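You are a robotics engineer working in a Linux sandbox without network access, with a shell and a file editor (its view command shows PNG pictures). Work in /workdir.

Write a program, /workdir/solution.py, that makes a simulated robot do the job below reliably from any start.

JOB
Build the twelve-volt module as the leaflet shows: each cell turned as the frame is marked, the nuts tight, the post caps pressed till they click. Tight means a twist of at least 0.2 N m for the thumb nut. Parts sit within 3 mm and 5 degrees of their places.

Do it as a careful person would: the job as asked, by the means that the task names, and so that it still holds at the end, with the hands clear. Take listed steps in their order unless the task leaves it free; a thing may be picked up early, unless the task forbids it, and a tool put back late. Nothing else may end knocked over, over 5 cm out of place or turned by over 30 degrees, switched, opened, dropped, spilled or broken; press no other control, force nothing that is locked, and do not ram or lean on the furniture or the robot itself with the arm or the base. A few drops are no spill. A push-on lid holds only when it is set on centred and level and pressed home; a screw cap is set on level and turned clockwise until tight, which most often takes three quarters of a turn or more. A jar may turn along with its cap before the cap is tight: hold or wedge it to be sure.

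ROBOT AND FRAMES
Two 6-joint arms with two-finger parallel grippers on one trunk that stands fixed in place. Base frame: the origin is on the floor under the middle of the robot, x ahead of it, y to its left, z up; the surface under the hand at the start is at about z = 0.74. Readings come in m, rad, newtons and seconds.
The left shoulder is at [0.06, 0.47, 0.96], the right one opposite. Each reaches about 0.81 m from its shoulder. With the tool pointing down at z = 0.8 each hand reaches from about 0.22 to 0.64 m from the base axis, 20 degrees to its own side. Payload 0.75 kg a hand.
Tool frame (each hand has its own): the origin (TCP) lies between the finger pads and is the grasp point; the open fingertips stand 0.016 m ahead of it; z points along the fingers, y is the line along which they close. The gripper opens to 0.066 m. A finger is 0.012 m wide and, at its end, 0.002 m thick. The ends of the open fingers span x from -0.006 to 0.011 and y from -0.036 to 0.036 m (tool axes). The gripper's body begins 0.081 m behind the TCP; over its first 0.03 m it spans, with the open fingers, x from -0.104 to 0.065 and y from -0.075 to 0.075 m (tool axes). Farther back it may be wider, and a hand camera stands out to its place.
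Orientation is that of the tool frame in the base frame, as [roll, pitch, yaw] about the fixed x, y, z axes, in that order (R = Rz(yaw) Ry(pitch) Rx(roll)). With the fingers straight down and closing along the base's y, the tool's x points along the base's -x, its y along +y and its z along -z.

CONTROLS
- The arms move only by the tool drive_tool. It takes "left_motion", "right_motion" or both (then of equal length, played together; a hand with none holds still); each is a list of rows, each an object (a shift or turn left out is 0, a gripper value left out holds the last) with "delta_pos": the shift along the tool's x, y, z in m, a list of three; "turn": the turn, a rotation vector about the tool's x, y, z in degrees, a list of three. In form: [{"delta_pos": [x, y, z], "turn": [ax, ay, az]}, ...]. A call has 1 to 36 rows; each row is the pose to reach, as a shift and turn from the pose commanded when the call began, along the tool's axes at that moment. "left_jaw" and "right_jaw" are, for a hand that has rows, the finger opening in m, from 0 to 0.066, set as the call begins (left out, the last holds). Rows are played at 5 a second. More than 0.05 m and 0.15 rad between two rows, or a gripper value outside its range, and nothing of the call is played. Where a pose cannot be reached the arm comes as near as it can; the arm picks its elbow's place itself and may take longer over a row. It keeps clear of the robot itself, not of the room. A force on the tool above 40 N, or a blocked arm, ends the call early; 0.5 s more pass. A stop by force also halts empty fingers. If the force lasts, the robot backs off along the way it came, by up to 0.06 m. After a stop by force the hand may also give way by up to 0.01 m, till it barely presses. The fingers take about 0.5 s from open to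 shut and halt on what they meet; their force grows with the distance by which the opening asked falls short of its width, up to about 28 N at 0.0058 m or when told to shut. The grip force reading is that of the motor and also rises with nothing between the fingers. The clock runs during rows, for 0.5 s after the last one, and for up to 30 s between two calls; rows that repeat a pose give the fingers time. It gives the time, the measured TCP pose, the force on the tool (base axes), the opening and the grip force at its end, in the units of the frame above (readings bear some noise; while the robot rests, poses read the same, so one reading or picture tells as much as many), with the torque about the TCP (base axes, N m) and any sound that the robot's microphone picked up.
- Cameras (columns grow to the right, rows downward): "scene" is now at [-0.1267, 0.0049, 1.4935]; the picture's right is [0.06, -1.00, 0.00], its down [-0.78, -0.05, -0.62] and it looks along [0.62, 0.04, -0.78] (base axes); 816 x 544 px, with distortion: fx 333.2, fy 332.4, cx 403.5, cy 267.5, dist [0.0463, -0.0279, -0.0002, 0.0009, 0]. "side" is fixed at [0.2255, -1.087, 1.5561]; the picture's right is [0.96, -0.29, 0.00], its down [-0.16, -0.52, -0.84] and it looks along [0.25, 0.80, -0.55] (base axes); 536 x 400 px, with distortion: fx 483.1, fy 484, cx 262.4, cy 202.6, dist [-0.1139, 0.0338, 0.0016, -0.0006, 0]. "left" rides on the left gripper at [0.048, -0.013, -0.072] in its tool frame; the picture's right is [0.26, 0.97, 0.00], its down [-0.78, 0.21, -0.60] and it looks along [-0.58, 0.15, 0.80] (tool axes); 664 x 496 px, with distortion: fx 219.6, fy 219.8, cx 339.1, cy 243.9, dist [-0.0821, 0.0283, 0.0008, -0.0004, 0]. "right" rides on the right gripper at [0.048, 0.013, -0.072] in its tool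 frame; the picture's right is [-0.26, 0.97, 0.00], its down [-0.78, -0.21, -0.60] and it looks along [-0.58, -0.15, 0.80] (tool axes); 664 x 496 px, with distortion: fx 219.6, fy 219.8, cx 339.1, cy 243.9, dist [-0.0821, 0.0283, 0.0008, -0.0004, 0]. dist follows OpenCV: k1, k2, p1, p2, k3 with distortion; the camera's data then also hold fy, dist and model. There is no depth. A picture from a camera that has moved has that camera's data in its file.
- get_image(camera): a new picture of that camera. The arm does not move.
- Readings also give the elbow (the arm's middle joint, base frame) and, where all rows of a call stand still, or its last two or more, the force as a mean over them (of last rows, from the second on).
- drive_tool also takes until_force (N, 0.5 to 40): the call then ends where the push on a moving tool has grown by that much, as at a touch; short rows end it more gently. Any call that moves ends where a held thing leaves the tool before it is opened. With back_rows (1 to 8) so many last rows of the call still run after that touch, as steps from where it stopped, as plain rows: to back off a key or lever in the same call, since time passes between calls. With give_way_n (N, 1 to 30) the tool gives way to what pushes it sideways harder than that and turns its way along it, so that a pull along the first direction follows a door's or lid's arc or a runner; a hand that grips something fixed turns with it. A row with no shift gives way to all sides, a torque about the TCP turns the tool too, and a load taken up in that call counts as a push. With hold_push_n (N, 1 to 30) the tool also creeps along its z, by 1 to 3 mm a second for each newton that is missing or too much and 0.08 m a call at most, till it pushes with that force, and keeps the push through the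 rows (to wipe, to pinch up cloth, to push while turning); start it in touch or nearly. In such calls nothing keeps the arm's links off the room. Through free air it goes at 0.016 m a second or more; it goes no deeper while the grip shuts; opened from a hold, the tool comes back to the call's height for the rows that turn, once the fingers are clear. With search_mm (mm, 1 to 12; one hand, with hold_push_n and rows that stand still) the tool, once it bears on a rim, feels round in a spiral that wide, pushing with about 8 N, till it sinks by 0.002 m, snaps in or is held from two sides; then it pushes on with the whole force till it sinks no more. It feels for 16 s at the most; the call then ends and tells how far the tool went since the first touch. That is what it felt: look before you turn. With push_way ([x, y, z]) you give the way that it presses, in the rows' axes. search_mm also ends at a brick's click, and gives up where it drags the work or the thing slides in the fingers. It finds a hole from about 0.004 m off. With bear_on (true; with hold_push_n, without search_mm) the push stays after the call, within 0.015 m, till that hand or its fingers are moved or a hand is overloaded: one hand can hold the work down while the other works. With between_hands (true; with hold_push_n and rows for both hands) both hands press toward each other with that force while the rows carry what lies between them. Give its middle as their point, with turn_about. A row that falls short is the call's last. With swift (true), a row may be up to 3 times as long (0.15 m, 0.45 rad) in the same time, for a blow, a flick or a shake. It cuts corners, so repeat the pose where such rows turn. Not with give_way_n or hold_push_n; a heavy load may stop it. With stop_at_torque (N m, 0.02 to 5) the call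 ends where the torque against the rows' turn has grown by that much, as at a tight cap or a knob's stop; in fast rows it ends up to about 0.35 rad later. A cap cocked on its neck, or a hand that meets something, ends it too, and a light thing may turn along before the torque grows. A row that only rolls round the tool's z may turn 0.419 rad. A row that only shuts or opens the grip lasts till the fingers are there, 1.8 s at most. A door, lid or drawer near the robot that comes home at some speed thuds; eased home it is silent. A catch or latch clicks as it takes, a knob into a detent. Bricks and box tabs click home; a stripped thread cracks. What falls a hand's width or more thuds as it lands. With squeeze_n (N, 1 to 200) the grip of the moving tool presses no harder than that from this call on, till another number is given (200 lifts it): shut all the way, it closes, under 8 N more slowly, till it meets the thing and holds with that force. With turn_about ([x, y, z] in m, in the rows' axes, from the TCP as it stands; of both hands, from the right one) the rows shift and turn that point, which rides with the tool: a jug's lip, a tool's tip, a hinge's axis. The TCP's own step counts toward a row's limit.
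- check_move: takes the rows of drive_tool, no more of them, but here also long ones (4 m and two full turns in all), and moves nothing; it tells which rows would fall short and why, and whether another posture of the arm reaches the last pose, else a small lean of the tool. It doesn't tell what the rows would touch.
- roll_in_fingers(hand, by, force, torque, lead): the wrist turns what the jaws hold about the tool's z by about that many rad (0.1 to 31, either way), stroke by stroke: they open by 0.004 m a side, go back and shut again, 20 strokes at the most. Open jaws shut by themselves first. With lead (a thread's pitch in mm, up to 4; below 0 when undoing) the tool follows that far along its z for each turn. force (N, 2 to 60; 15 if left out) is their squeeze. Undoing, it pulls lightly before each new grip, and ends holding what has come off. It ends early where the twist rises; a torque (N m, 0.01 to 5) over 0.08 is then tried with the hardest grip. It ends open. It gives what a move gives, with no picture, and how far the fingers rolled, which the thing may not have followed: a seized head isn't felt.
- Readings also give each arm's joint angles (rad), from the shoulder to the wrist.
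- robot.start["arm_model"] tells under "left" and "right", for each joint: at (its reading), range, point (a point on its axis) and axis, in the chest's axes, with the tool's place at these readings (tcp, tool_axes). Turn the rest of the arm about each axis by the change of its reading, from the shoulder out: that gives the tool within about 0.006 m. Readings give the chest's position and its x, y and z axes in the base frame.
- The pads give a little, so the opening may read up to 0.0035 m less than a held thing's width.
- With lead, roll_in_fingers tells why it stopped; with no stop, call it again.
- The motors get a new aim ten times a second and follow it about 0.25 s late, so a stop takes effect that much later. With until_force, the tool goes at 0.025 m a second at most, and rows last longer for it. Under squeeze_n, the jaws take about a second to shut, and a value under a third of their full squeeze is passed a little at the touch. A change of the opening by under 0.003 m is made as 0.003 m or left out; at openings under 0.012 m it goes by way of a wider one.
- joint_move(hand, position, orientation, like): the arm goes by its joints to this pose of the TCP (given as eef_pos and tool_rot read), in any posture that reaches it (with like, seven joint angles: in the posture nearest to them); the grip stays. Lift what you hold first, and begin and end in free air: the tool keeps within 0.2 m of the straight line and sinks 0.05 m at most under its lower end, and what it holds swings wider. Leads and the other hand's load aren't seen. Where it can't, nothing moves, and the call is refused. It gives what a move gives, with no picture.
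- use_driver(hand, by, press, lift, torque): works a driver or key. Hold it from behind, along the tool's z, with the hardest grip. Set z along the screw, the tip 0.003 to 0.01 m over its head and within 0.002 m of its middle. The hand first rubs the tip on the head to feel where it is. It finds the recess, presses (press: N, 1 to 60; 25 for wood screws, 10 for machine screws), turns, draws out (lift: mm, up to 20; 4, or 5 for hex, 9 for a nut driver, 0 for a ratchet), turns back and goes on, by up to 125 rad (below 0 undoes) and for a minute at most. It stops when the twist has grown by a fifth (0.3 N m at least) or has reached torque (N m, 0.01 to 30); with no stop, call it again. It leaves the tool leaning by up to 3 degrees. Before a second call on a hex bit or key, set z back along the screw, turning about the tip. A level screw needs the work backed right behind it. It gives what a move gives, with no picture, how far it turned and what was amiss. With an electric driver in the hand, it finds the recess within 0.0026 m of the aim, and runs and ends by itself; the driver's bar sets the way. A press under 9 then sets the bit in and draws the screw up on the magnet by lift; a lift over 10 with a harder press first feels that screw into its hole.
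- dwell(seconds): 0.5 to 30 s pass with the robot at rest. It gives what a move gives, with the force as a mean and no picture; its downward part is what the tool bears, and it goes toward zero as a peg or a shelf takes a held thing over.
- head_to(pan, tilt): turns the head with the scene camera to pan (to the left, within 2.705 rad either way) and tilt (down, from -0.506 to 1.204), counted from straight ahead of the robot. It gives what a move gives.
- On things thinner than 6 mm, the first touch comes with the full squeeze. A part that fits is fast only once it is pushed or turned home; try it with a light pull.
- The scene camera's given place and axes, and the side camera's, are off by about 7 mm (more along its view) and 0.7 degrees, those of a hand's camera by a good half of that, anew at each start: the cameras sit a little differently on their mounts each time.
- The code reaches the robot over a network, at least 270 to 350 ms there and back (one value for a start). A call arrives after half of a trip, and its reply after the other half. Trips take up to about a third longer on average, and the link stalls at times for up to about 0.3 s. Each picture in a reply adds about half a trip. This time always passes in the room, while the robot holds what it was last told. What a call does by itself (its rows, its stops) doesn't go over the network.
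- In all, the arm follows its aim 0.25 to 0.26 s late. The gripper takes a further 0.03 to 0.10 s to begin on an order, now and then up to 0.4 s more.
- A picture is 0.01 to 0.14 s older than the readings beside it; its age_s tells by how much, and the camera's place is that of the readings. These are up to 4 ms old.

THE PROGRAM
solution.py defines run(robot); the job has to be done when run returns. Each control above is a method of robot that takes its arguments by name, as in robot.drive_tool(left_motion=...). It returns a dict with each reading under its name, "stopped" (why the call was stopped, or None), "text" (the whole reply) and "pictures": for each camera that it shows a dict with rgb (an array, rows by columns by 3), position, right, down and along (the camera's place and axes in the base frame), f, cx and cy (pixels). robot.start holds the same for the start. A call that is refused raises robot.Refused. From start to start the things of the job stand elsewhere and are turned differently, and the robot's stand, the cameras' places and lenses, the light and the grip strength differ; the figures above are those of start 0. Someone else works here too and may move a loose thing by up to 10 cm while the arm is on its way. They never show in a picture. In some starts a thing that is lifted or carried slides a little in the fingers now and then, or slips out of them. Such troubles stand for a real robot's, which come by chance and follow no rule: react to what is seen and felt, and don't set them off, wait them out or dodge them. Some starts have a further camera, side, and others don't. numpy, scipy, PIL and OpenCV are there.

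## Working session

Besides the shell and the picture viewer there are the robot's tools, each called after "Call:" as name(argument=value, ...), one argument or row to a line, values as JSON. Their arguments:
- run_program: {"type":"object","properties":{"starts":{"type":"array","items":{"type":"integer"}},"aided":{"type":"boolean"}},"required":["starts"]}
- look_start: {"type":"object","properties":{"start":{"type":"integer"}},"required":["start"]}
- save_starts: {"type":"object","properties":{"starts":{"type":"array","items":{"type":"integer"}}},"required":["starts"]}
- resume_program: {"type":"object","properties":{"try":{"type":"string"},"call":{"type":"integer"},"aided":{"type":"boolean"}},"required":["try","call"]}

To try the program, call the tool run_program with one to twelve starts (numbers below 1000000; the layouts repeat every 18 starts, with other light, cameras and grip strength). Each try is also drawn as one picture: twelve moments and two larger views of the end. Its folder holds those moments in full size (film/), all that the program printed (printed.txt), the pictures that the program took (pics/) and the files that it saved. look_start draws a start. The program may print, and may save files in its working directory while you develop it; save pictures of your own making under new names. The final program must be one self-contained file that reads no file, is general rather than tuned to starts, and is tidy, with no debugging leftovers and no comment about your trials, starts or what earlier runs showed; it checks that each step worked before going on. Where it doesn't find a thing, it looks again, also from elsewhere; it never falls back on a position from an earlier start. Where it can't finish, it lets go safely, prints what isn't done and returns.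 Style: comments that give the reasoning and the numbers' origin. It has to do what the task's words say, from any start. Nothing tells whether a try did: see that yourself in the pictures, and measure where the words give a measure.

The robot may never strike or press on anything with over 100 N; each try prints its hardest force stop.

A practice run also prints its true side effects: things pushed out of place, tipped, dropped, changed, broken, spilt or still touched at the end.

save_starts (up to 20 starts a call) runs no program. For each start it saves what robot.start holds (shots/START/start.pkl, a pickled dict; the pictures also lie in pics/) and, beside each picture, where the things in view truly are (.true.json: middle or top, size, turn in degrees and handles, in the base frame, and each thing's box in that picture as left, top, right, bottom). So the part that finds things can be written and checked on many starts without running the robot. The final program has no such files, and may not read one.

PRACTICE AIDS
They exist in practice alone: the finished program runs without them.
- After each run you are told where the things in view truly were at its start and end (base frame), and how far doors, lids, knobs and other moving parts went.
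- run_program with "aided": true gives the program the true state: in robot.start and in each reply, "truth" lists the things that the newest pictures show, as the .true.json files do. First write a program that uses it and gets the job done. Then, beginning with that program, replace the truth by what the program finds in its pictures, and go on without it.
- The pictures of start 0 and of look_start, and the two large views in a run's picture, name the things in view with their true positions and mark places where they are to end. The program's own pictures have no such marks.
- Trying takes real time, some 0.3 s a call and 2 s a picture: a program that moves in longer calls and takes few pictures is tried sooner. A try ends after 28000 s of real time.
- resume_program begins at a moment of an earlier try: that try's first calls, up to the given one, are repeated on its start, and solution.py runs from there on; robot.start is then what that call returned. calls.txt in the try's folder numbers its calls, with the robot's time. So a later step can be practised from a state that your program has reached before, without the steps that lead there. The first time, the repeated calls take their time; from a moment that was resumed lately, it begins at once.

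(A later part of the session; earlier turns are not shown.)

```bash
cd /workdir; cat src/f_bench.py src/d_search.py
```

```text
# ------------------------------------------------------------------ what stands where

CELLS = ('cell', 'red-post cell', 'black-post cell')
KIT = {'red-post cell': 1, 'black-post cell': 1, 'cell': 2, 'link': 3, 'nut': 6,
       'red cap': 1, 'black cap': 1}
TRAY_FLOOR = 4 * MM


class Thing:
    def __init__(self, kind, T, floor='mat'):
        self.kind, self.T, self.floor = kind, T, floor
        self.local = None       # its pose in the hand that holds it, or on the frame

    @property
    def shape(self):
        return SHAPES[self.kind]

    @property
    def place(self):
        return self.T[:3, 3]

    @property
    def level(self):
        """Its pose without the tilt that a single picture leaves uncertain."""
        return upright(*self.place, yaw_of(self.T))

    def gap(self, points, enough):
        return self.shape.gap(apply(inv(self.T), points), enough)


def rate(view, kind, T, floor, parts=None):
    """A score up to 1.2 for a part of this kind near T in the head's picture, and that part."""
    shape = SHAPES[kind]
    parts = parts or [(shape, np.eye(4))]
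    if kind == 'cell':
        # Its colours leave a cell's pose more uncertain than the edges can pull in.
        T = jostle(view, T, parts, 16 * MM, 16 * DEG)
    fit = refine(view, T, parts, [4 * MM, 4 * MM, 0.1 * MM, 1e-3, 1e-3, 0.1], floor=floor, spans=(3, 2))
    colour = resemblance(view, shape, fit.T[:3, :3], fit.T[None, :3, 3], floor)[0]
    return colour * (fit.support + 0.2), Thing(kind, fit.T, floor)


def brass_at(view, T, x):
    """The share of brass where a post would stand at this end of the cell."""
    axis = apply(T, [(x, 0, z) for z in np.linspace(PAD_TOP + 2 * MM, POST_TOP - 4 * MM, 6)])
    towards = view.eye - axis
    towards -= np.outer(towards @ T[:3, 2], T[:3, 2])
    towards /= norm(towards)[:, None]
    across = np.cross(T[:3, 2], towards)
    uv = view.project(np.concatenate([axis + 7 * MM * (np.cos(a) * towards + np.sin(a) * across)
                                      for a in (-0.5, 0, 0.5)]))
    u, v = np.int32(np.round(uv[view.shows(uv)])).T
    return AGREEMENT[MATERIAL['brass'], colour_codes(view)[v, u]].sum() / max(len(u), 6)


class Bench:
    """The things on the bench and the two arms, and the looking that keeps both up to date."""

    def __init__(self, robot):
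        self.robot = robot
        self.left, self.right = self.arms = Arm(robot, 'left'), Arm(robot, 'right')
        self.frame = self.tray = self.area = self.landmark = None
        self.loose, self.fitted = [], []
        self.scene_shift = np.zeros(3)
        # Covariance of both arms' joint offsets and of the frame's x, y and yaw. The offsets
        # are those that put the fingers some millimetres and 2 to 6 degrees off, as is told.
        self.belief = np.diag(np.r_[np.tile([.02, .008, .008, .04, .025, .04], 2), 0, 0, 0] ** 2)

    def things(self, *but):
        return [thing for thing in [self.frame, self.tray] + self.fitted + self.loose
                if thing and thing not in but]

    def bodies(self, *but):
        return [(thing.shape, thing.T) for thing in self.things(*but)]

    def set_frame(self, T):
        self.frame.T = T
        for thing in self.fitted:
            thing.T = T @ thing.local

    def module(self):
        return [(SHAPES['frame'], np.eye(4))] + [(thing.shape, thing.local) for thing in self.fitted]

    # ---- from the head

    def survey(self):
        """Finds the frame, the tray and all loose parts in a picture from the head."""
        picture = self.robot.get_image(camera='scene')['pictures']['scene']
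        view = View(picture, shifted(told_pose(picture), self.scene_shift))
        LOG.append(dict(what='scene', camera=view.camera, call=CALLS[0]))  # DEV
        self.area = mat_area(view)
        used = [thing.kind for thing in self.fitted + [arm.held for arm in self.arms if arm.held]]
        due = {kind: count - used.count(kind) for kind, count in KIT.items()}
        found = []

        def gather(kind, count, near=np.array([0.5, 0, TABLE]), radius=0.7, floor='mat'):
            spotted = spot(view, SHAPES[kind], near, radius, count=2 * count + 2, floor=floor,
                           area=self.area) if count else []
            first = len(found)
            parts = self.module() if kind == 'frame' else None
            for score, thing in sorted((rate(view, kind, T, floor, parts) for _, T in spotted), key=lambda pair: -pair[0]):
                core = apply(thing.T, 0.7 * thing.shape.cage + 0.15 * (thing.shape.low + thing.shape.high))
                free = kind == 'frame' or all(other.gap(core, MM) > 0 for other in found + self.fitted)
                say('   seen', thing.kind, score, thing.place * 1e3, free)  # DEV
                if score > 0.25 and free and len(found) < first + count:
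                    found.append(thing)
            return found[first:]

        for frame in gather('frame', 1):
            self.frame = self.frame or frame
            self.set_frame(frame.T)
        self.tray = next(iter(gather('tray', 1)), None)
        cells = gather('cell', sum(due[kind] for kind in CELLS))
        for kind, x in (('red-post cell', STUD_X), ('black-post cell', -STUD_X)):
            say('   brass', kind, np.array([brass_at(view, cell.T, x) for cell in cells]))  # DEV
            if due[kind] and cells:
                cells.sort(key=lambda cell: brass_at(view, cell.T, x))
                cells.pop().kind = kind
        for kind in ('link', 'red cap', 'black cap'):
            gather(kind, due[kind])
        if self.tray:
            due['nut'] -= len(gather('nut', due['nut'], self.tray.place + [0, 0, TRAY_FLOOR], 0.09, 'tray'))
        gather('nut', due['nut'])
        self.loose = [thing for thing in found if thing.kind in KIT]

    # ---- from the hands

    def joints_of(self, arm):
        first = 6 * self.arms.index(arm)
        return slice(first, first + 6)

    def doubt(self, arm, T, across, turn):
        """Covariance of where a thing that stands at about T appears to this hand's camera."""
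        J, joints = arm.sway(T[:3, 3]), self.joints_of(arm)
        own = np.array([across, across, 1.5 * MM, 0.5 * DEG, 0.5 * DEG, turn])
        return J @ self.belief[joints, joints] @ J.T + np.diag(own ** 2)

    def learn_offsets(self, arm, fit):
        """Kalman step: the frame stands level on the bench, and still unless it was moved."""
        H = np.zeros((6, 15))
        H[:, self.joints_of(arm)] = -arm.sway(fit.T[:3, 3])
        H[[0, 1, 5], [12, 13, 14]] = 1
        # What constant offsets leave unexplained: the joints give a little under load.
        noise = fit.covariance + np.diag(np.repeat([1.2 * MM, 0.3 * DEG], 3) ** 2)
        for _ in range(2):
            if self.landmark is None:
                self.landmark = upright(*fit.T[:2, 3], TABLE, yaw_of(fit.T))
                self.belief[12:], self.belief[:, 12:] = 0, 0
                self.belief[12:, 12:] = np.diag([0.1, 0.1, 0.5]) ** 2
            miss = difference(fit.T, self.landmark)
            weight = np.linalg.inv(H @ self.belief @ H.T + noise)
            say('   learn', arm.name, miss * [1e3, 1e3, 1e3, 57, 57, 57], miss @ weight @ miss)  # DEV
            if miss @ weight @ miss < 30:
                break
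            self.landmark = None
        else:
            return fit.T
        gain = self.belief @ H.T @ weight
        step, before = gain @ miss, arm.tool
        self.belief -= gain @ H @ self.belief
        for each in self.arms:
            each.offsets = each.offsets + step[self.joints_of(each)]
        self.landmark = nudged(self.landmark, np.r_[step[12:14], 0, 0, 0, step[14]])
        return arm.tool @ inv(before) @ fit.T

    def search(self, arm, view, thing, parts, others):
        """The best fit of the thing: where it was last, then ever farther from there."""
        def merit(fit):
            colour = resemblance(view, thing.shape, fit.T[:3, :3], fit.T[None, :3, 3], thing.floor)[0]
            return fit.support * max(colour, 0.01) ** 0.5 * (fit.count >= 20)

        level = upright(*thing.place[:2], TABLE + TRAY_FLOOR * (thing.floor == 'tray'), yaw_of(thing.T))
        best = refine(view, thing.T, parts, self.doubt(arm, level, 5 * MM, 3 * DEG), others,
                      thing.floor, spans=(8, 4, 2), prior=level)
        say('   direct', thing.kind, best.support, best.count, difference(best.T, thing.T) * [1e3, 1e3, 1e3, 57, 57, 57])  # DEV
        # Seen from close by, the parts' play on the frame costs it some of its edges.
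        enough = 0.58 if len(parts) > 1 else 0.7
        # Whoever else works here may have moved it by 10 cm.
        for radius, swing in ((0.03, 15 * DEG), (0.14, np.pi)):
            if best.support > enough:
                break
            for colour, T in spot(view, thing.shape, level[:3, 3], radius, yaw_of(level), swing, 4, thing.floor):
                taken = any(norm(other.place - T[:3, 3]) < 0.02 for other in self.loose if other is not thing)
                if colour > 0.1 and not taken:
                    fit = refine(view, T, parts, self.doubt(arm, T, 6 * MM, 5 * DEG), others,
                                 thing.floor, spans=(12, 7, 4, 2))
                    say('   spot', radius, colour, fit.support, fit.count, difference(fit.T, thing.T) * [1e3, 1e3, 1e3, 57, 57, 57])  # DEV
                    best = fit if merit(fit) > 1.1 * merit(best) else best
        LOG.append(dict(what='fit', kind=thing.kind, T=best.T, prior=thing.T, support=best.support, count=best.count, call=CALLS[0], parts=names(parts), others=names(others), floor=thing.floor))  # DEV
        if best.support < enough - 0.17 or best.count < 20:
            raise Setback(f'the {thing.kind} is not to be seen')
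        return best

    def find(self, arm, view, thing):
        """Updates a loose thing's pose from a hand's picture; returns how far it changed."""
        before = thing.place
        thing.T = self.search(arm, view, thing, [(thing.shape, np.eye(4))], self.bodies(thing)).T
        return norm(thing.place - before)

    def find_frame(self, arm, view):
        """Updates the frame's pose from a hand's picture; returns how far it changed."""
        others = self.bodies(self.frame, *self.fitted) + arm.load()
        before = self.frame.place
        fit = self.search(arm, view, self.frame, self.module(), others)
        self.set_frame(self.learn_offsets(arm, fit) if fit.support > 0.7 and not arm.held else fit.T)
        view.camera = arm.tool @ arm.mount
        return norm(self.frame.place - before)

    def focus(self, arm, view, seat):
        """Fits the module to the cells under this seat alone: each has a millimetre's play."""
        cells = [thing for thing in self.fitted
                 if thing.kind in CELLS and abs(thing.local[1, 3] - seat[1, 3]) < 0.6 * PITCH]
        fit = refine(view, self.frame.T, [(cell.shape, cell.local) for cell in cells],
                     np.repeat([1.0 * MM, 0.2 * DEG], 3), self.bodies(*cells) + arm.load(), spans=(3, 2)) if cells else None
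        if fit and fit.support > 0.6:
            say('   focus', fit.support, fit.count, (apply(fit.T, seat[:3, 3]) - apply(self.frame.T, seat[:3, 3])) * 1e3)  # DEV
            self.set_frame(fit.T)

    def find_held(self, arm, view, spread=(2.5 * MM, 0.5 * MM, 1.5 * MM, DEG, 4 * DEG, DEG)):
        """Updates how the held thing sits in the hand. The pads fix its y, roll and yaw."""
        thing, axes = arm.held, np.kron(np.eye(2), arm.tool[:3, :3])
        doubt = axes @ np.diag(np.square(spread)) @ axes.T
        fit = refine(view, arm.tool @ thing.local, [(thing.shape, np.eye(4))], doubt,
                     self.bodies(), spans=(12, 6, 3, 2))
        say('   held', thing.kind, fit.support, fit.count, difference(inv(arm.tool) @ fit.T, thing.local) * [1e3, 1e3, 1e3, 57, 57, 57])  # DEV
        LOG.append(dict(what='fit', kind=thing.kind, held=True, T=fit.T, prior=arm.tool @ thing.local, support=fit.support, count=fit.count, call=CALLS[0], parts=[(thing.kind, np.eye(4))], others=names(self.bodies()), floor='mat'))  # DEV
        if fit.support < 0.45:
            raise Setback(f'the {thing.kind} does not sit in the hand as it should')
        thing.local = inv(arm.tool) @ fit.T


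# ------------------------------------------------------------------ spotting parts by colour

def tones(rgb):
    """Log brightness and two shares of colour, which shadows leave nearly alone."""
    o = opponent(rgb)
    level = o[..., :1] + 15
    return np.concatenate([np.log(level), o[..., 1:] / level], -1)


def colour_table():
    """For each material and each colour (5 bits a channel): how well they agree, 0 to 1."""
    seen = tones(np.indices((32, 32, 32)).reshape(3, -1).T * 8 + 4)
    table = []
    for top, side in tones(list(COLOURS.values())):
        shade = np.clip(seen[:, 0], min(top[0], side[0]), max(top[0], side[0]))
        hue = (top[1:] + side[1:]) / 2
        strength = norm(hue)
        off = seen[:, 1:] - hue
        # Blur and glare wash a colour out, so its strength varies more than its hue.
        along = off @ hue / max(strength, 1e-6)
        miss = (((seen[:, 0] - shade) / .25) ** 2 + (along / (.09 + .25 * strength)) ** 2
                + ((off ** 2).sum(1) - along ** 2) / (.09 + .08 * strength) ** 2)
        table.append(np.exp(-.5 * miss))
    return np.float32(table)


AGREEMENT = colour_table()


def colour_codes(view):
    """Each pixel's place in AGREEMENT, after the mat has set brightness and colour cast."""
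    if view.codes is None:
        sparse = view.rgb[::5, ::5].reshape(-1, 3)
        _, red, blue = tones(sparse).T
        mat = sparse[(red < -.2) & (red > -.8) & (np.abs(blue) < .2)]
        gain = (85, 148, 118) / np.median(mat, 0) if len(mat) > 200 else 1
        level = np.minimum(view.rgb * np.float32(gain / 8), 31).astype(np.int32)
        view.codes = level[..., 0] << 10 | level[..., 1] << 5 | level[..., 2]
    return view.codes


def resemblance(view, shape, R, places, floor='mat'):
    """For each place: how well the colours there agree with the part, turned by R, 0 to 1."""
    codes, scores = colour_codes(view), np.zeros(len(places))
    x, y, z = ((view.eye - places) @ R - (shape.low + shape.high) / 2).T
    aspects = np.c_[np.round(np.arctan2(y, x) / DEG / 20) * 20,
                    np.round(np.arctan2(z, np.hypot(x, y)) / DEG / 15) * 15]
    for aspect in np.unique(aspects, axis=0):
        these = (aspects == aspect).all(1)
        total = weights = 0
        for points, weight, what in shape.patches(*aspect):
            uv = view.project(places[these, None] + points @ R.T)
            k = np.clip(np.round(uv), 0, view.size - 1).astype(int)
            agree = AGREEMENT[MATERIAL[floor] if what is None else what, codes[k[..., 1], k[..., 0]]]
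            # A point that can't be seen counts neither for the part nor much against it. The
            # mean is geometric, so that every colour has to be there, the small ones too.
            total += weight * np.log(np.where(view.shows(uv), agree, 0.3).mean(1) + 0.02)
            weights += weight
        scores[these] = np.exp(total / weights) - 0.02
    return scores


def spot(view, shape, near, radius, yaw=0.0, swing=np.pi, count=3, floor='mat', area=None):
    """The likeliest (score, pose) of the part, standing as high as near and within radius."""
    material, point = MATERIAL[shape.key[0]], np.array(shape.key[1]) * MM
    v, u = np.nonzero((AGREEMENT[material, colour_codes(view)] > 0.3) & (view.hidden == 0))
    seeds = view.on_plane(np.c_[u, v], near[2] + point[2])
    seeds = seeds[norm(seeds[:, :2] - near[:2]) < radius + norm(point[:2])]
    if area is not None:
        seeds = seeds[depth_in(area, seeds) > 0]
    seeds = seeds[np.unique(np.round(seeds[:, :2] / (0.7 * shape.spacing)), axis=0, return_index=True)[1]]
    step = max(6 * DEG, 2 * shape.spacing / (shape.high - shape.low).max())
    reach = int(min(swing, shape.period / 2) / step + 0.5)
    found = []
    for angle in yaw + step * np.arange(-reach, reach + 1):
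        R = rot_z(angle)
        places = seeds - R @ point
        places = places[norm(places[:, :2] - near[:2]) < radius]
        found.append(np.c_[resemblance(view, shape, R, places, floor), places, np.full(len(places), angle)])
    found, best = np.concatenate(found), []
    while len(found) and len(best) < count:
        score, *place = found[found[:, 0].argmax()]
        best.append((score, upright(*place)))
        found = found[norm(found[:, 1:3] - place[:2]) > 0.8 * (shape.high - shape.low)[:2].min()]
    return best


def mat_area(view):
    """The bench's mat as a convex polygon: rows of outward normal and offset."""
    green = np.uint8(AGREEMENT[MATERIAL['mat'], colour_codes(view)] > 0.3)
    labels, _ = ndimage.label(cv2.morphologyEx(green, cv2.MORPH_OPEN, np.ones((3, 3), np.uint8)))
    v, u = np.nonzero(labels)
    points = view.on_plane(np.c_[u, v], TABLE)[:, :2]
    # The neighbours' benches have mats too: ours fills the view in front of the robot.
    ahead = norm(points - (0.5, 0)) < 0.3
    if ahead.sum() < 500:
        raise Setback('the bench is not in view')
    ours = labels[v, u] == np.bincount(labels[v, u][ahead]).argmax()
    return ConvexHull(points[ours & (norm(points) < 1.2)]).equations


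def depth_in(area, points):
    return -(points[..., :2] @ area[:, :2].T + area[:, 2]).max(-1)
```

```bash
cd /workdir; cat src/e_arm.py src/a_geometry.py
```

```text
# ------------------------------------------------------------------ the arms

# Lengths and ranges are those of the robot's arm model, less a margin for the joints' play.
# The joints: waist, shoulder, elbow, forearm roll, wrist pitch, tool roll. A wrist pitch near
# zero is left out, since the two rolls line up there.
SHOULDERS = {'left': (0.06, 0.47, 0.96), 'right': (0.06, -0.47, 0.96)}
UPPER_ARM, FOREARM, HAND = np.array([0.0595, 0, 0.3]), 0.3, 0.1998
LOWEST = np.array([-2.0, -1.2, 0.3, -2.0, 0.3, -2.95])
HIGHEST = np.array([2.0, 1.2, 2.7, 2.0, 2.12, 2.95])
REACH = 0.598               # from shoulder to wrist; 0.606 is the straight arm
DOWN = np.diag([-1., 1, -1])


def hand_pose(p, yaw=0.0, lean=(0, 0, 0)):
    """Fingers down and closing along y, then turned by yaw, then leant by a rotation vector."""
    return pose(rot(lean) @ rot_z(yaw) @ DOWN, p)


def lean_of(T):
    axis = np.cross([0, 0, -1], T[:3, 2])
    return axis / np.sinc(np.arccos(np.clip(-T[2, 2], -1, 1)) / np.pi)


class Arm:
    """Kinematics and motion. Poses are true ones, as far as the joints' offsets are known."""

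    def __init__(self, robot, name):
        self.robot, self.name, self.shoulder = robot, name, np.array(SHOULDERS[name])
        self.offsets = np.zeros(6)          # true joint angles less their readings
        self.learnt = np.zeros((2, 6))      # corrections to play(), rising and falling
        self.held = self.grasp = None
        self.clicks = 0
        self.note(robot.start)
        self.aim, self.adrift = self.angles, True
        self.told_mount = inv(self.tool) @ told_pose(robot.start['pictures'][name])
        self.mount = self.told_mount

    def chain(self, q):
        """The tool's pose, and a point on and the direction of each joint's axis."""
        upper = rot_z(q[0]) @ rot_y(q[1])
        fore = upper @ rot_y(q[2]) @ rot_z(q[3])
        R = fore @ rot_y(q[4]) @ rot_z(q[5])
        elbow = self.shoulder + upper @ UPPER_ARM
        wrist = elbow + FOREARM * fore[:, 2]
        return (pose(R, wrist + HAND * R[:, 2]),
                np.array([self.shoulder, self.shoulder, elbow, wrist, wrist, wrist]),
                np.array([[0, 0, 1], upper[:, 1], upper[:, 1], fore[:, 2], fore[:, 1], R[:, 2]]))

    def forward(self, q):
        return self.chain(q)[0]

    def wrist(self, T):
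        return T[:3, 3] - HAND * T[:3, 2] - self.shoulder

    def inverse(self, T):
        """Joint angles for a pose, with the elbow up."""
        w, upper = self.wrist(T), norm(UPPER_ARM)
        crank = np.arctan2(UPPER_ARM[0], UPPER_ARM[2])
        bend = np.arccos(np.clip((w @ w - upper ** 2 - FOREARM ** 2) / (2 * upper * FOREARM), -1, 1))
        waist = np.arctan2(w[1], w[0])
        shoulder = (np.arctan2(norm(w[:2]), w[2]) - crank
                    - np.arctan2(FOREARM * np.sin(bend), upper + FOREARM * np.cos(bend)))
        M = (rot_z(waist) @ rot_y(shoulder + bend + crank)).T @ T[:3, :3]
        return np.array([waist, shoulder, bend + crank, np.arctan2(M[1, 2], M[0, 2]),
                         np.arccos(np.clip(M[2, 2], -1, 1)), np.arctan2(M[2, 1], -M[2, 0])])

    def readings_for(self, T):
        q = self.inverse(T) - self.offsets
        return np.r_[q[:5], wrap(q[5])]

    def reaches(self, T, spare=0.0):
        if norm(self.wrist(T)) > REACH - spare:
            return False
        q = self.readings_for(T)
        return ((q > LOWEST + spare) & (q < HIGHEST - spare)).all()

    def leant_into_reach(self, T):
        """T, leant about the TCP just enough to bring the wrist within reach."""
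        if norm(self.wrist(T)) <= REACH:
            return T
        out = T[:3, 3] - self.shoulder
        allowed = np.arccos(min(1, (out @ out + HAND ** 2 - REACH ** 2) / (2 * HAND * norm(out))))
        axis = np.cross(T[:3, 2], out)
        excess = np.arccos(T[:3, 2] @ out / norm(out)) - allowed
        return nudged(T, np.r_[0, 0, 0, axis / norm(axis) * excess])

    def sway(self, point):
        """How a pose at this point, riding on the tool, changes with each joint (6 x 6)."""
        _, points, axes = self.chain(self.angles + self.offsets)
        return np.c_[np.cross(axes, point - points), axes].T

    @property
    def tool(self):
        return self.forward(self.angles + self.offsets)

    @property
    def laden(self):
        """Only the cells weigh enough to matter."""
        return self.held is not None and 'cell' in self.held.kind

    def load(self):
        """What the hand holds, as a list of (shape, pose)."""
        return [(self.held.shape, self.tool @ self.held.local)] if self.held else []

    def note(self, reply):
        R = Rotation.from_euler('xyz', reply[self.name + '_tool_rot']).as_matrix()
        self.angles = self.inverse(pose(R, reply[self.name + '_eef_pos']))
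        self.width = reply[self.name + '_width']
        self.clicks += any(sound in str(reply.get('heard')) for sound in ('snap', 'click'))
        return reply

    def play(self, q):
        """Reading less command of each joint after it has risen (row 0) and fallen (row 1).

        Sag and friction grow with a joint's load: with the hand's lever on it, and with a cell's
        weight. The factors (mrad, and mrad per metre) are fitted to the joints' readings.
        """
        T, points, _ = self.chain(q)
        out = np.array([np.cos(q[0]), np.sin(q[0]), 0])
        shoulder, elbow = (T[:3, 3] - HAND / 2 * T[:3, 2] - points[1:3]) @ out
        rising = [-2.4, (26 + 20 * self.laden) * shoulder - 8, (9 * self.laden - 7) * elbow, -2.6, -3.3, -3.2]
        falling = [2.4, (74 + 37 * self.laden) * shoulder + 8, (12 * self.laden + 51) * elbow, 2.6, 4.7, 3.2]
        return self.learnt + 1e-3 * np.array([rising, falling])

    def unwound_yaw(self, T):
        """The tool's yaw, counted so that a turn between two of them stays in the roll's range."""
        q = self.readings_for(T)
        return q[0] - q[5] + wrap(yaw_of(rot(-lean_of(T)) @ T[:3, :3] @ DOWN) - q[0] + q[5])

    def line(self, A, B, pace, ease=False):
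        """Poses on the straight way from A to B, pace apart; with ease, closer at the end."""
        a, b = (np.r_[T[:3, 3], self.unwound_yaw(T), lean_of(T)] for T in (A, B))
        n = int(max(norm((b - a)[:3]) / pace, norm((b - a)[3:]) / 0.135)) + 1
        steps = np.arange(1., n + 1)
        if ease:
            steps = np.r_[steps[:-1], n - 0.25, n]
        return [self.leant_into_reach(hand_pose(c[:3], c[3], c[4:]))
                for c in a + np.outer(steps / n, b - a)]

    def drive(self, aims, jaw=None, **options):
        """Commands these joint angles in turn, in as many rows and calls as the limits ask."""
        steps = [self.aim]
        for aim in aims:
            d = difference(self.forward(aim), self.forward(steps[-1]))
            # A nearly straight arm has to go slowly: its joints' drag would read as a force
            # along it, great enough to stop the call.
            stride = (min(aim[2], steps[-1][2]) - 0.2) * np.array([0.02, 0.04] if self.laden else [0.07, 0.07])
            n = int(max(norm(d[:3]) / 0.048, norm(d[3:]) / 0.147, *np.abs(aim - steps[-1])[1:3] / stride)) + 1
            steps += list(np.linspace(steps[-1], aim, n + 1)[1:])
        for first in range(1, len(steps), 36):
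            reply = self.send(steps[first:first + 36], jaw, **options)
            if reply['stopped']:
                break
        return reply

    def send(self, aims, jaw=None, **options):
        """One call, with a row for each of these sets of joint angles."""
        back = inv(self.forward(self.aim))
        rows = [{'delta_pos': M[:3, 3].round(7).tolist(), 'turn': (rotvec(M[:3, :3]) / DEG).round(5).tolist()}
                for M in (back @ self.forward(aim) for aim in aims)]
        if jaw is not None:
            options[self.name + '_jaw'] = float(np.clip(jaw, 0, 0.066))
        reply = self.note(self.robot.drive_tool(**{self.name + '_motion': rows}, **options))
        self.aim = aims[-1]
        if reply['stopped']:
            # The robot now commands the measured pose.
            self.aim, self.adrift = self.angles, True
        elif 'hold_push_n' in options:
            # The robot has changed its command; the next free move will show where to.
            self.aim, self.adrift = self.angles - self.play(self.angles).mean(0), True
        return reply

    def roll(self, angle, step=0.41, jaw=None, **options):
        """Turns the last joint alone to this angle, after two rows' time for the jaws."""
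        angles = np.linspace(self.aim[5], angle, int(abs(angle - self.aim[5]) / step) + 2)
        angles = angles[1:] if jaw is None else np.r_[angles[0], angles]
        return self.send([np.r_[self.aim[:5], a] for a in angles], jaw, **options)

    def follow(self, goals, pace=0.04, free=True, **options):
        """Goes through the goals, with each joint's command ahead of it by its play.

        free: nothing is touched, so what is left over shows the play.
        """
        aims, aim, anchor, way, start = [], self.aim, self.angles, np.zeros(6), self.tool
        pace = min(pace, 0.02) if self.laden else pace
        for goal in goals:
            for k, T in enumerate(self.line(start, goal, pace, ease=goal is goals[-1])):
                q = self.readings_for(T)
                moved = np.abs(q - anchor) > 1e-3
                way = np.where(moved, np.sign(q - anchor), way)
                aim = np.where(way == 0, aim, q - np.where(way > 0, *self.play(q)))
                # Take up the slack first, or the joints would not set off together.
                slack = np.where(way == 0, aim, aim - (q - anchor))
                if k == 0 and np.abs(slack - (aims[-1] if aims else self.aim)).max() > 0.01:
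                    aims.append(slack)
                aims.append(aim)
                anchor = np.where(moved, q, anchor)
            start = goal
        reply = self.drive(aims, **options)
        LOG.append(dict(what='follow', arm=self.name, q=self.angles, aim=self.aim, want=q, way=way, free=free, adrift=self.adrift, learnt=self.learnt.copy(), held=self.held and self.held.kind, call=CALLS[0]))  # DEV
        if free and not reply['stopped']:
            miss = self.angles - self.aim - np.where(way > 0, *self.play(self.angles))
            if not self.adrift:
                # Each call ends a millimetre or so off at random, so only a share is trusted.
                miss = 0.2 * np.clip(miss, -0.015, 0.015)
                self.learnt += miss * np.array([way > 0, way < 0])
            self.aim, self.adrift = self.aim + miss * (way != 0), False
            LOG[-1]['fix'] = miss * (way != 0)  # DEV
        return reply

    def move(self, *goals, within=None, **options):
        """A free move, repeated while the TCP ends farther than within from the last goal."""
        for _ in range(5):
            stopped = self.follow(goals, **options)['stopped']
            if stopped:
                raise Setback(f'the {self.name} arm stopped: {stopped}')
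            miss = difference(self.leant_into_reach(goals[-1]), self.tool)
            if within is None or max(norm(miss[:3]), 0.06 * norm(miss[3:])) < within:
                return
            goals = goals[-1:]

    def jump(self, T):
        """A move by joints, in free air. It also makes the command known again."""
        aim = self.readings_for(T)
        goal = self.forward(aim)
        self.note(self.robot.joint_move(
            hand=self.name, position=goal[:3, 3].tolist(),
            orientation=Rotation.from_matrix(goal[:3, :3]).as_euler('xyz').tolist()))
        self.aim, self.adrift = aim, False

    def relax(self):
        """Commands the pose where the hand is, so that it no longer presses or pulls."""
        self.drive([self.angles - self.play(self.angles).mean(0)])

    def jaws(self, width, **options):
        return self.drive([self.aim] * 2, jaw=width, **options)

    def look(self):
        picture = self.robot.get_image(camera=self.name)['pictures'][self.name]
        self.angles = self.inverse(told_pose(picture) @ inv(self.told_mount))
        view = View(picture, self.tool @ self.mount)
        view.hide_fingers(self.tool, self.width)
        LOG.append(dict(what='look', arm=self.name, camera=view.camera, tool=self.tool, width=self.width, q=self.angles, call=CALLS[0]))  # DEV
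        return view

    def calibrate_camera(self):
        """Finds how the camera sits on the hand from the fingertips' edges at three openings."""
        # The task gives the camera's errors: some 4 mm and 0.4 degrees.
        fit = Fit(np.eye(4), np.diag(np.repeat([4 * MM, 0.4 * DEG], 3) ** 2))
        for width, spans in ((0.066, (24, 12, 5, 2)), (0.045, (5, 2)), (0.024, (5, 2))):
            if abs(self.width - width) > MM:
                self.jaws(width)
            view = self.look()
            view.camera, view.hidden[:] = self.told_mount, 0
            fingers = [(SHAPES['finger -'], upright(0, -self.width / 2, 0)),
                       (SHAPES['finger +'], upright(0, self.width / 2, 0))]
            fit = refine(view, fit.T, fingers, fit.covariance, spans=spans)
            say('fingers', self.name, fit.support, fit.T[:3, 3] / MM)  # DEV
            if fit.support < 0.5:
                raise Setback('the fingertips do not show clearly')
        self.mount = inv(fit.T) @ self.told_mount


import functools
import itertools

import cv2
import numpy as np
from scipy import ndimage
from scipy.spatial import ConvexHull
from scipy.spatial.transform import Rotation

MM = 1e-3
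DEG = np.pi / 180
TABLE = 0.74                # height of the bench, as the task gives it


class Setback(Exception):
    """A step did not go as it should; the caller may look again and retry."""


class Moved(Setback):
    """A thing was seen, but not where the plan had it."""


# ------------------------------------------------------------------ poses (4 x 4 matrices)

def pose(R=np.eye(3), p=(0, 0, 0)):
    T = np.eye(4)
    T[:3, :3], T[:3, 3] = R, p
    return T


def inv(T):
    return pose(T[:3, :3].T, -T[:3, :3].T @ T[:3, 3])


def apply(T, points):
    return np.asarray(points, float) @ T[:3, :3].T + T[:3, 3]


def rot(vector):
    return Rotation.from_rotvec(vector).as_matrix()


def rotvec(R):
    return Rotation.from_matrix(R).as_rotvec()


def rot_y(a):
    c, s = np.cos(a), np.sin(a)
    return np.array([[c, 0, s], [0, 1, 0], [-s, 0, c]])


def rot_z(a):
    c, s = np.cos(a), np.sin(a)
    return np.array([[c, -s, 0], [s, c, 0], [0, 0, 1]])


def upright(x, y, z, yaw=0.0):
    return pose(rot_z(yaw), (x, y, z))


def shifted(T, d):
    return pose(T[:3, :3], T[:3, 3] + d)


def yaw_of(T):
    return np.arctan2(T[1, 0] - T[0, 1], T[0, 0] + T[1, 1])


def tilt_of(T):
    return np.arccos(np.clip(T[2, 2], -1, 1))


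def wrap(a, period=2 * np.pi):
    return (a + period / 2) % period - period / 2


def nudged(T, d):
    """T shifted by d[:3] and turned by d[3:] about its own origin, both along the outer axes."""
    return pose(rot(d[3:]) @ T[:3, :3], T[:3, 3] + d[:3])


def difference(A, B):
    """The six numbers d for which nudged(B, d) is A."""
    return np.r_[A[:3, 3] - B[:3, 3], rotvec(A[:3, :3] @ B[:3, :3].T)]


def norm(v):
    return np.linalg.norm(v, axis=-1)
```

```bash
cd /workdir; cat src/b_shapes.py
```

```text
# ------------------------------------------------------------------ the parts' shapes and colours

# RGB of a level face and of an upright face under the bench's light. The fits use only the
# direction of the step between two of them, so brightness and colour cast may differ.
COLOURS = {
    'mat': ((92, 158, 126), (70, 124, 98)),
    'blue': ((60, 125, 200), (36, 80, 135)),
    'lid': ((178, 177, 177), (130, 130, 132)),
    'red': ((205, 72, 60), (100, 38, 36)),
    'black': ((66, 66, 68), (32, 34, 35)),
    'pad': ((180, 178, 178), (100, 96, 96)),
    'steel': ((135, 137, 138), (110, 112, 116)),
    'brass': ((135, 110, 55), (100, 68, 30)),
    'plate': ((154, 154, 157), (56, 62, 62)),
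    'cream': ((232, 230, 226), (134, 132, 117)),
    'yellow': ((216, 188, 80), (180, 156, 66)),
    'label': ((205, 208, 212), (160, 166, 178)),
    'copper': ((175, 112, 70), (100, 68, 36)),
    'sleeve': ((236, 152, 86), (125, 66, 28)),
    'knob': ((120, 121, 126), (68, 68, 70)),
    'bore': ((22, 22, 22), (22, 22, 22)),
    'tray': ((232, 230, 228), (180, 178, 176)),
    'finger': ((42, 44, 44), (42, 44, 44)),
}
MATERIAL = {name: k for k, name in enumerate(COLOURS)}


def opponent(rgb):
    """Brightness, red - green and blue - yellow."""
    mix = np.float32([[1 / 3, .8, -.4], [1 / 3, -.8, -.4], [1 / 3, 0, .8]])
    return np.asarray(rgb, np.float32) @ mix


PALETTE = opponent(list(COLOURS.values()))


def edge_points(corners, spacing):
    """Points along the edges and the faces' diagonals of the convex body with these corners."""
    pairs = {pair for face in ConvexHull(corners).simplices for pair in itertools.combinations(sorted(face), 2)}
    return np.concatenate([np.linspace(corners[a], corners[b], int(norm(corners[a] - corners[b]) / spacing) + 2)
                           for a, b in sorted(pairs)])


class Shape:
    """A part as tapered boxes and cones along its own z, with points on its visible edges.

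    Sizes are given in mm. The origin is the middle of the face that the part stands on.
    """

    def __init__(self, spacing, key=None, period=2 * np.pi):
        """key: a material and a point of it by which the part is spotted; period: of its yaw."""
        self.spacing, self.key, self.period = spacing * MM, key, period
        self.boxes, self.cones, self.flanks = [], [], []
        self.points, self.tangents = np.zeros((0, 3)), np.zeros((0, 3))
        self.low, self.high = np.full(3, np.inf), np.full(3, -np.inf)
        self.blocks = np.zeros((0, 2, 3))

    def line(self, a, b):
        n = int(max(1, round(norm(b - a) / self.spacing)))
        self.points = np.r_[self.points, a + np.outer((np.arange(n) + .5) / n, b - a)]
        self.tangents = np.r_[self.tangents, np.tile((b - a) / norm(b - a), (n, 1))]

    def circle(self, centre, r):
        n = int(max(10, 2 * np.pi * r / self.spacing))
        a = np.arange(n) * 2 * np.pi / n
        self.points = np.r_[self.points, centre + r * np.c_[np.cos(a), np.sin(a), 0 * a]]
        self.tangents = np.r_[self.tangents, np.c_[-np.sin(a), np.cos(a), 0 * a]]

    def grow(self, low, high):
        self.blocks = np.r_[self.blocks, [[low, high]]]
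        self.low, self.high = np.minimum(self.low, low), np.maximum(self.high, high)

    def box(self, material, centre, half, z, taper=0.0, edges='t', holes=()):
        """taper: how much the half sizes shrink to the top; edges: top, bottom, upright."""
        c, h, z, taper = (np.array(v, float) * MM for v in (centre, half, z, taper))
        slope = taper / (z[1] - z[0])
        normals = np.array([[1, 0, slope], [-1, 0, slope], [0, 1, slope], [0, -1, slope],
                            [0, 0, 1], [0, 0, -1]], float)
        offsets = np.r_[np.array([c[0], -c[0], c[1], -c[1]]) + np.repeat(h, 2) + slope * z[0],
                        z[1], -z[0]]
        holes = np.reshape(holes, (-1, 3)) * MM
        self.boxes.append((normals, offsets, MATERIAL[material], holes))
        signs = np.array([[1, 1], [-1, 1], [-1, -1], [1, -1]])
        foot = np.c_[c + signs * h, np.full(4, z[0])]
        top = np.c_[c + signs * (h - taper), np.full(4, z[1])]
        for k in range(4):
            for kind, a, b in (('t', top[k - 1], top[k]), ('b', foot[k - 1], foot[k]),
                               ('u', foot[k], top[k])):
                if kind in edges:
                    self.line(a, b)
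        for x, y, r in holes:
            self.circle(np.array([x, y, z[1]]), r)
        self.grow(np.r_[c - h, z[0]], np.r_[c + h, z[1]])

    def hull(self, material, corners):
        faces = ConvexHull(corners).equations
        self.boxes.append((faces[:, :3], -faces[:, 3], MATERIAL[material], ()))
        self.grow(corners.min(0), corners.max(0))

    def cone(self, material, centre, radii, z, edges='tu'):
        """edges: top, bottom, upright flanks, and the far half of the top alone."""
        c, r, z = (np.array(v, float) * MM for v in (centre, np.resize(radii, 2), z))
        self.cones.append((c, r, z, MATERIAL[material]))
        for kind, k in (('b', 0), ('t', 1)):
            if kind in edges:
                self.circle(np.r_[c, z[k]], r[k])
        if 'u' in edges:
            self.flanks.append((c, r[0], z, 'f' in edges))
        self.grow(np.r_[c - r.max(), z[0]], np.r_[c + r.max(), z[1]])

    def gap(self, points, enough):
        """The least distance from these points to the part (below 0 inside), up to enough."""
        points = points[((points > self.low - enough) & (points < self.high + enough)).all(1)]
        out = np.maximum(self.blocks[:, 0] - points[:, None], points[:, None] - self.blocks[:, 1])
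        return (norm(np.maximum(out, 0)) + np.minimum(out.max(2), 0)).min(initial=enough)

    def outline(self, eye):
        """Edge points and their directions, with the cylinders' flanks as seen from eye."""
        points, tangents = [self.points], [self.tangents]
        for c, r, z, far_rim in self.flanks:
            away = eye[:2] - c
            if far_rim:
                a = np.arctan2(away[1], away[0]) + np.linspace(90, 270, int(np.pi * r / self.spacing)) * DEG
                points.append(np.c_[c + r * np.c_[np.cos(a), np.sin(a)], np.full(len(a), z[1])])
                tangents.append(np.c_[-np.sin(a), np.cos(a), 0 * a])
            if norm(away) > 1.2 * r:
                n = int(max(2, (z[1] - z[0]) / self.spacing))
                heights = z[0] + (np.arange(n) + .5) / n * (z[1] - z[0])
                for side in (-1, 1):
                    a = np.arctan2(away[1], away[0]) + side * np.arccos(r / norm(away))
                    xy = c + r * np.array([np.cos(a), np.sin(a)])
                    points.append(np.c_[np.tile(xy, (n, 1)), heights])
                    tangents.append(np.tile([0., 0., 1.], (n, 1)))
        return np.concatenate(points), np.concatenate(tangents)

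    def cast(self, eye, rays):
        """For each unit ray from eye: distance to the part, material, and z of the normal."""
        reach = np.full(len(rays), np.inf)
        material, level = np.zeros(len(rays), int), np.ones(len(rays))
        middle = (self.low + self.high) / 2 - eye
        along = rays @ middle
        near = np.flatnonzero(middle @ middle - along * np.abs(along)
                              < norm(self.high - self.low) ** 2 / 4)
        d = rays[near].T + 1e-12

        def enter(t, hit, what, normal_z):
            hit = hit & (t > 0) & (t < reach[near])
            k = near[hit]
            reach[k], material[k], level[k] = t[hit], what, normal_z[hit]

        for normals, offsets, what, holes in self.boxes:
            rate = normals @ d
            t = (offsets - normals @ eye)[:, None] / rate
            t_in = np.where(rate < 0, t, -np.inf)
            face, first = t_in.argmax(0), t_in.max(0)
            hit = first < np.where(rate > 0, t, np.inf).min(0)
            for x, y, r in holes:
                hit &= np.hypot(eye[0] + first * d[0] - x, eye[1] + first * d[1] - y) > r
            enter(first, hit, what, (normals[:, 2] / norm(normals))[face])
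        for c, r, z, what in self.cones:
            o, slope = eye[:2] - c, (r[1] - r[0]) / (z[1] - z[0])
            r_eye = r[0] + slope * (eye[2] - z[0])
            a = d[0] ** 2 + d[1] ** 2 - (slope * d[2]) ** 2
            b = o @ d[:2] - r_eye * slope * d[2]
            disc = b * b - a * (o @ o - r_eye ** 2)
            t = (-b - np.sqrt(np.maximum(disc, 0))) / a
            height = eye[2] + t * d[2]
            enter(t, (disc > 0) & (height > z[0]) & (height < z[1]), what,
                  np.full(len(t), -slope / np.hypot(1, slope)))
            for k in (0, 1):
                t = (z[k] - eye[2]) / d[2]
                enter(t, np.hypot(o[0] + t * d[0], o[1] + t * d[1]) < r[k], what,
                      np.full(len(t), 2. * k - 1))
        return reach, material, level

    def cage(self):
        """Points 8 mm apart on the edges of the box round the part."""
        return edge_points(np.array(list(itertools.product(*zip(self.low, self.high)))), 8 * MM)

    @functools.lru_cache(maxsize=None)
    def patches(self, azimuth, elevation):
        """(points, weight, material) well inside each colour seen from there; None: round it."""
        axes = rot_z(azimuth * DEG) @ rot_y((90 - elevation) * DEG)
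        middle, half = (self.low + self.high) / 2, norm(self.high - self.low) / 2 + 8 * MM
        ticks = np.arange(-half, half, self.spacing / 2)
        grid = middle + ticks[:, None, None] * axes[:, 0] + ticks[:, None] * axes[:, 1]
        eye = middle + 2 * axes[:, 2]
        rays = ((grid - eye) / norm(grid - eye)[..., None]).reshape(-1, 3)
        reach, material, _ = self.cast(eye, rays)
        labels = np.where(np.isfinite(reach), material, -1).reshape(grid.shape[:2])
        gap, nearest = ndimage.distance_transform_edt(labels < 0, return_indices=True)
        points = eye + rays * reach.reshape(labels.shape)[tuple(nearest)].reshape(-1, 1)
        regions = {what: ndimage.binary_erosion(labels == what) for what in set(material)}
        regions[None] = np.abs(gap * self.spacing / 2 - 5 * MM) <= self.spacing / 3
        groups = []
        for what, region in regions.items():
            k = np.flatnonzero(region)
            if len(k) >= 6:
                some = k[np.random.default_rng(0).permutation(len(k))[:int(8 + len(k) ** .5)]]
                groups.append((points[some], len(k) ** 0.3, what))
        return groups


# The sizes below are the parts' own, in mm, by triangulation from close views.
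PITCH = 46 * MM             # from slot to slot, and between a link's holes
SLOT_X = 7.45 * MM          # the slots' middle lies this far behind the plate's
FLOOR = 8 * MM              # the plate's thickness
WALL_TOP = 45 * MM
STUD_X = 32 * MM            # from a cell's middle to either terminal
LID_TOP, PAD_TOP, STUD_TOP, POST_TOP = 80.6 * MM, 85.8 * MM, 99.5 * MM, 107 * MM


def frame_shape():
    """x runs along the slots, away from the marked strip; y to the left, towards slot 1."""
    s = Shape(spacing=6, key=('yellow', (-61.6, 0, 8)))
    s.box('plate', (0, 0), (72.5, 114.5), (0, 8))
    s.box('yellow', (-61.3, 0), (9.45, 90), (8, 8.1))
    for k, y in enumerate((69, 23, -23, -69)):
        s.box('black' if k % 2 else 'red', (-61.05, y), (1.85, 7.5), (8.1, 8.2))
        if k % 2 == 0:
            s.box('red', (-61.05, y), (7.5, 1.85), (8.1, 8.2))
        s.box('plate', (7.45, y), (50.6, 17.3), (8, 8.1))
    for side in (-1, 1):
        s.box('cream', (7.45 + 52.1 * side, 0), (1.5, 89.5), (8, 41), edges='')
        s.box('cream', (7.45 + 53.75 * side, 0), (1.8, 91.9), (41, 43.45))
        s.box('cream', (7.45, 87.8 * side), (50.6, 1.5), (8, 41), edges='')
        s.box('cream', (7.45, 89.6 * side), (51.9, 2.3), (41, 43.45))
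    for y in (-46, 0, 46):
        s.box('cream', (7.45, y), (50.6, 5.7), (8, 41), edges='')
        s.box('cream', (7.45, y), (50.6, 4.45), (41, 43.55))
    return s


def cell_shape(post=None):
    """x runs from the black terminal to the red one; post names the end that has a post."""
    s = Shape(spacing=4, key=('red', (20, 0, 81.8)))
    # A block of 100 x 34 x 80.5 with all edges chamfered.
    ring = np.array([(50, 14.4), (47.3, 17.1), (-47.3, 17.1), (-50, 14.4)])
    ring = np.r_[ring, -ring]
    s.hull('blue', MM * np.array([(*p, z) for p in ring for z in (2.7, 77.8)]
                                 + list(itertools.product((-47.3, 47.3), (-14.4, 14.4), (0, 80.5)))))
    for p, q in zip(ring, np.roll(ring, 1, 0)):
        s.line(MM * np.r_[p, 2.7], MM * np.r_[p, 77.8])
        for z in (2.7, 77.8):
            s.line(MM * np.r_[p, z], MM * np.r_[q, z])
    s.box('label', (0, 0), (38, 17.15), (28, 62), edges='')
    s.box('lid', (0, 0), (48, 15), (80.5, 80.7), edges='')
    for colour, x in (('red', 32), ('black', -32)):
        s.box(colour, (x, 0), (15.5, 14.6), (80.7, 82))
        s.box('pad', (x, 0), (9, 9), (82, 85.8))
        if colour == post:
            s.cone('brass', (x, 0), 7, (85.8, 105), edges='u')
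            s.cone('brass', (x, 0), (7, 5), (105, 106.9), edges='')
            s.cone(colour, (x, 0), 5, (106.9, 107), edges='t')
        else:
            s.cone('steel', (x, 0), 2.75, (85.8, 99.2), edges='uf')
    return s


def link_shape():
    """y runs from hole to hole."""
    s = Shape(spacing=2.5, key=('sleeve', (0, 0, 14)), period=np.pi)
    for side in (-1, 1):
        s.box('copper', (0, 20.5 * side), (9, 12.5), (0, 1.5), holes=[(0, 23 * side, 3.75)])
        s.box('sleeve', (0, 6.3 * side), (9.6, 1.7), (0, 11), edges='')
    s.box('sleeve', (0, 0), (9.6, 8), (11, 13.2))
    return s


def nut_shape():
    s = Shape(spacing=2, key=('knob', (-7, 0, 18)), period=0)
    s.cone('brass', (0, 0), 7, (0, 6.8), edges='')
    # The shading on its rounded rim changes with the light; only the outline is to be trusted.
    s.cone('knob', (0, 0), 12.15, (6.8, 17.2), edges='buf')
    s.cone('knob', (0, 0), (11, 9.5), (17.2, 18), edges='')
    s.cone('bore', (0, 0), 3.05, (18, 18.05), edges='t')
    return s


def tray_shape():
    s = Shape(spacing=8, key=('tray', (0, 0, 4)), period=np.pi)
    s.box('tray', (0, 0), (63.5, 85.5), (0, 4), edges='')
    for side in (-1, 1):
        s.box('tray', (62 * side, 0), (1.5, 85.5), (4, 10))
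        s.box('tray', (0, 84 * side), (63.5, 1.5), (4, 10))
    return s


def cap_shape(colour):
    s = Shape(spacing=2, key=(colour, (0, 0, 26)), period=0)
    s.cone(colour, (0, 0), 11, (0, 22.8), edges='bu')
    s.cone(colour, (0, 0), (11, 9.2), (22.8, 26), edges='tb')
    return s


# The finger on the tool's +y side with the jaws shut, as three convex pieces: the wedge, the
# round lobe under the camera and the root. Fitted to its outline in the hand cameras' pictures.
FINGER = [MM * np.array(corners, float) for corners in (
    [(8.35, 0, 16), (-1.45, 0, 16.8), (8.35, 2.1, 16), (-1.45, 2.1, 16.8), (21.35, 6.8, -50),
     (21.35, 31.1, -50), (-26.25, 6.9, -50), (-18.25, 31.1, -50), (-25.15, 7.4, -57.4),
     (-1.15, 7.4, -57.4)],
    [(16.75 + 10.3 * np.cos(a), y, -49 + 10.3 * np.sin(a))
     for a in np.arange(12) * 30 * DEG for y in (7.5, 26.6)],
    list(itertools.product((-19.25, 18.55), (7.8, 27.2), (-57.5, -85))))]


def finger_shape(side):
    s, wedge = Shape(spacing=1.5), FINGER[0] * [1, side, 1]
    s.hull('finger', wedge)
    # Only the front half of the long edges, which the lobe never hides.
    for a, b, share in ((0, 1, 1), (2, 3, 1), (1, 6, .7), (2, 5, .55), (0, 4, .55)):
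        s.line(wedge[a], wedge[a] + share * (wedge[b] - wedge[a]))
    return s


SHAPES = {
    'finger -': finger_shape(-1), 'finger +': finger_shape(1),
    'frame': frame_shape(), 'link': link_shape(), 'nut': nut_shape(), 'tray': tray_shape(),
    'cell': cell_shape(), 'red-post cell': cell_shape('red'),
    'black-post cell': cell_shape('black'),
    'red cap': cap_shape('red'), 'black cap': cap_shape('black'),
}
```

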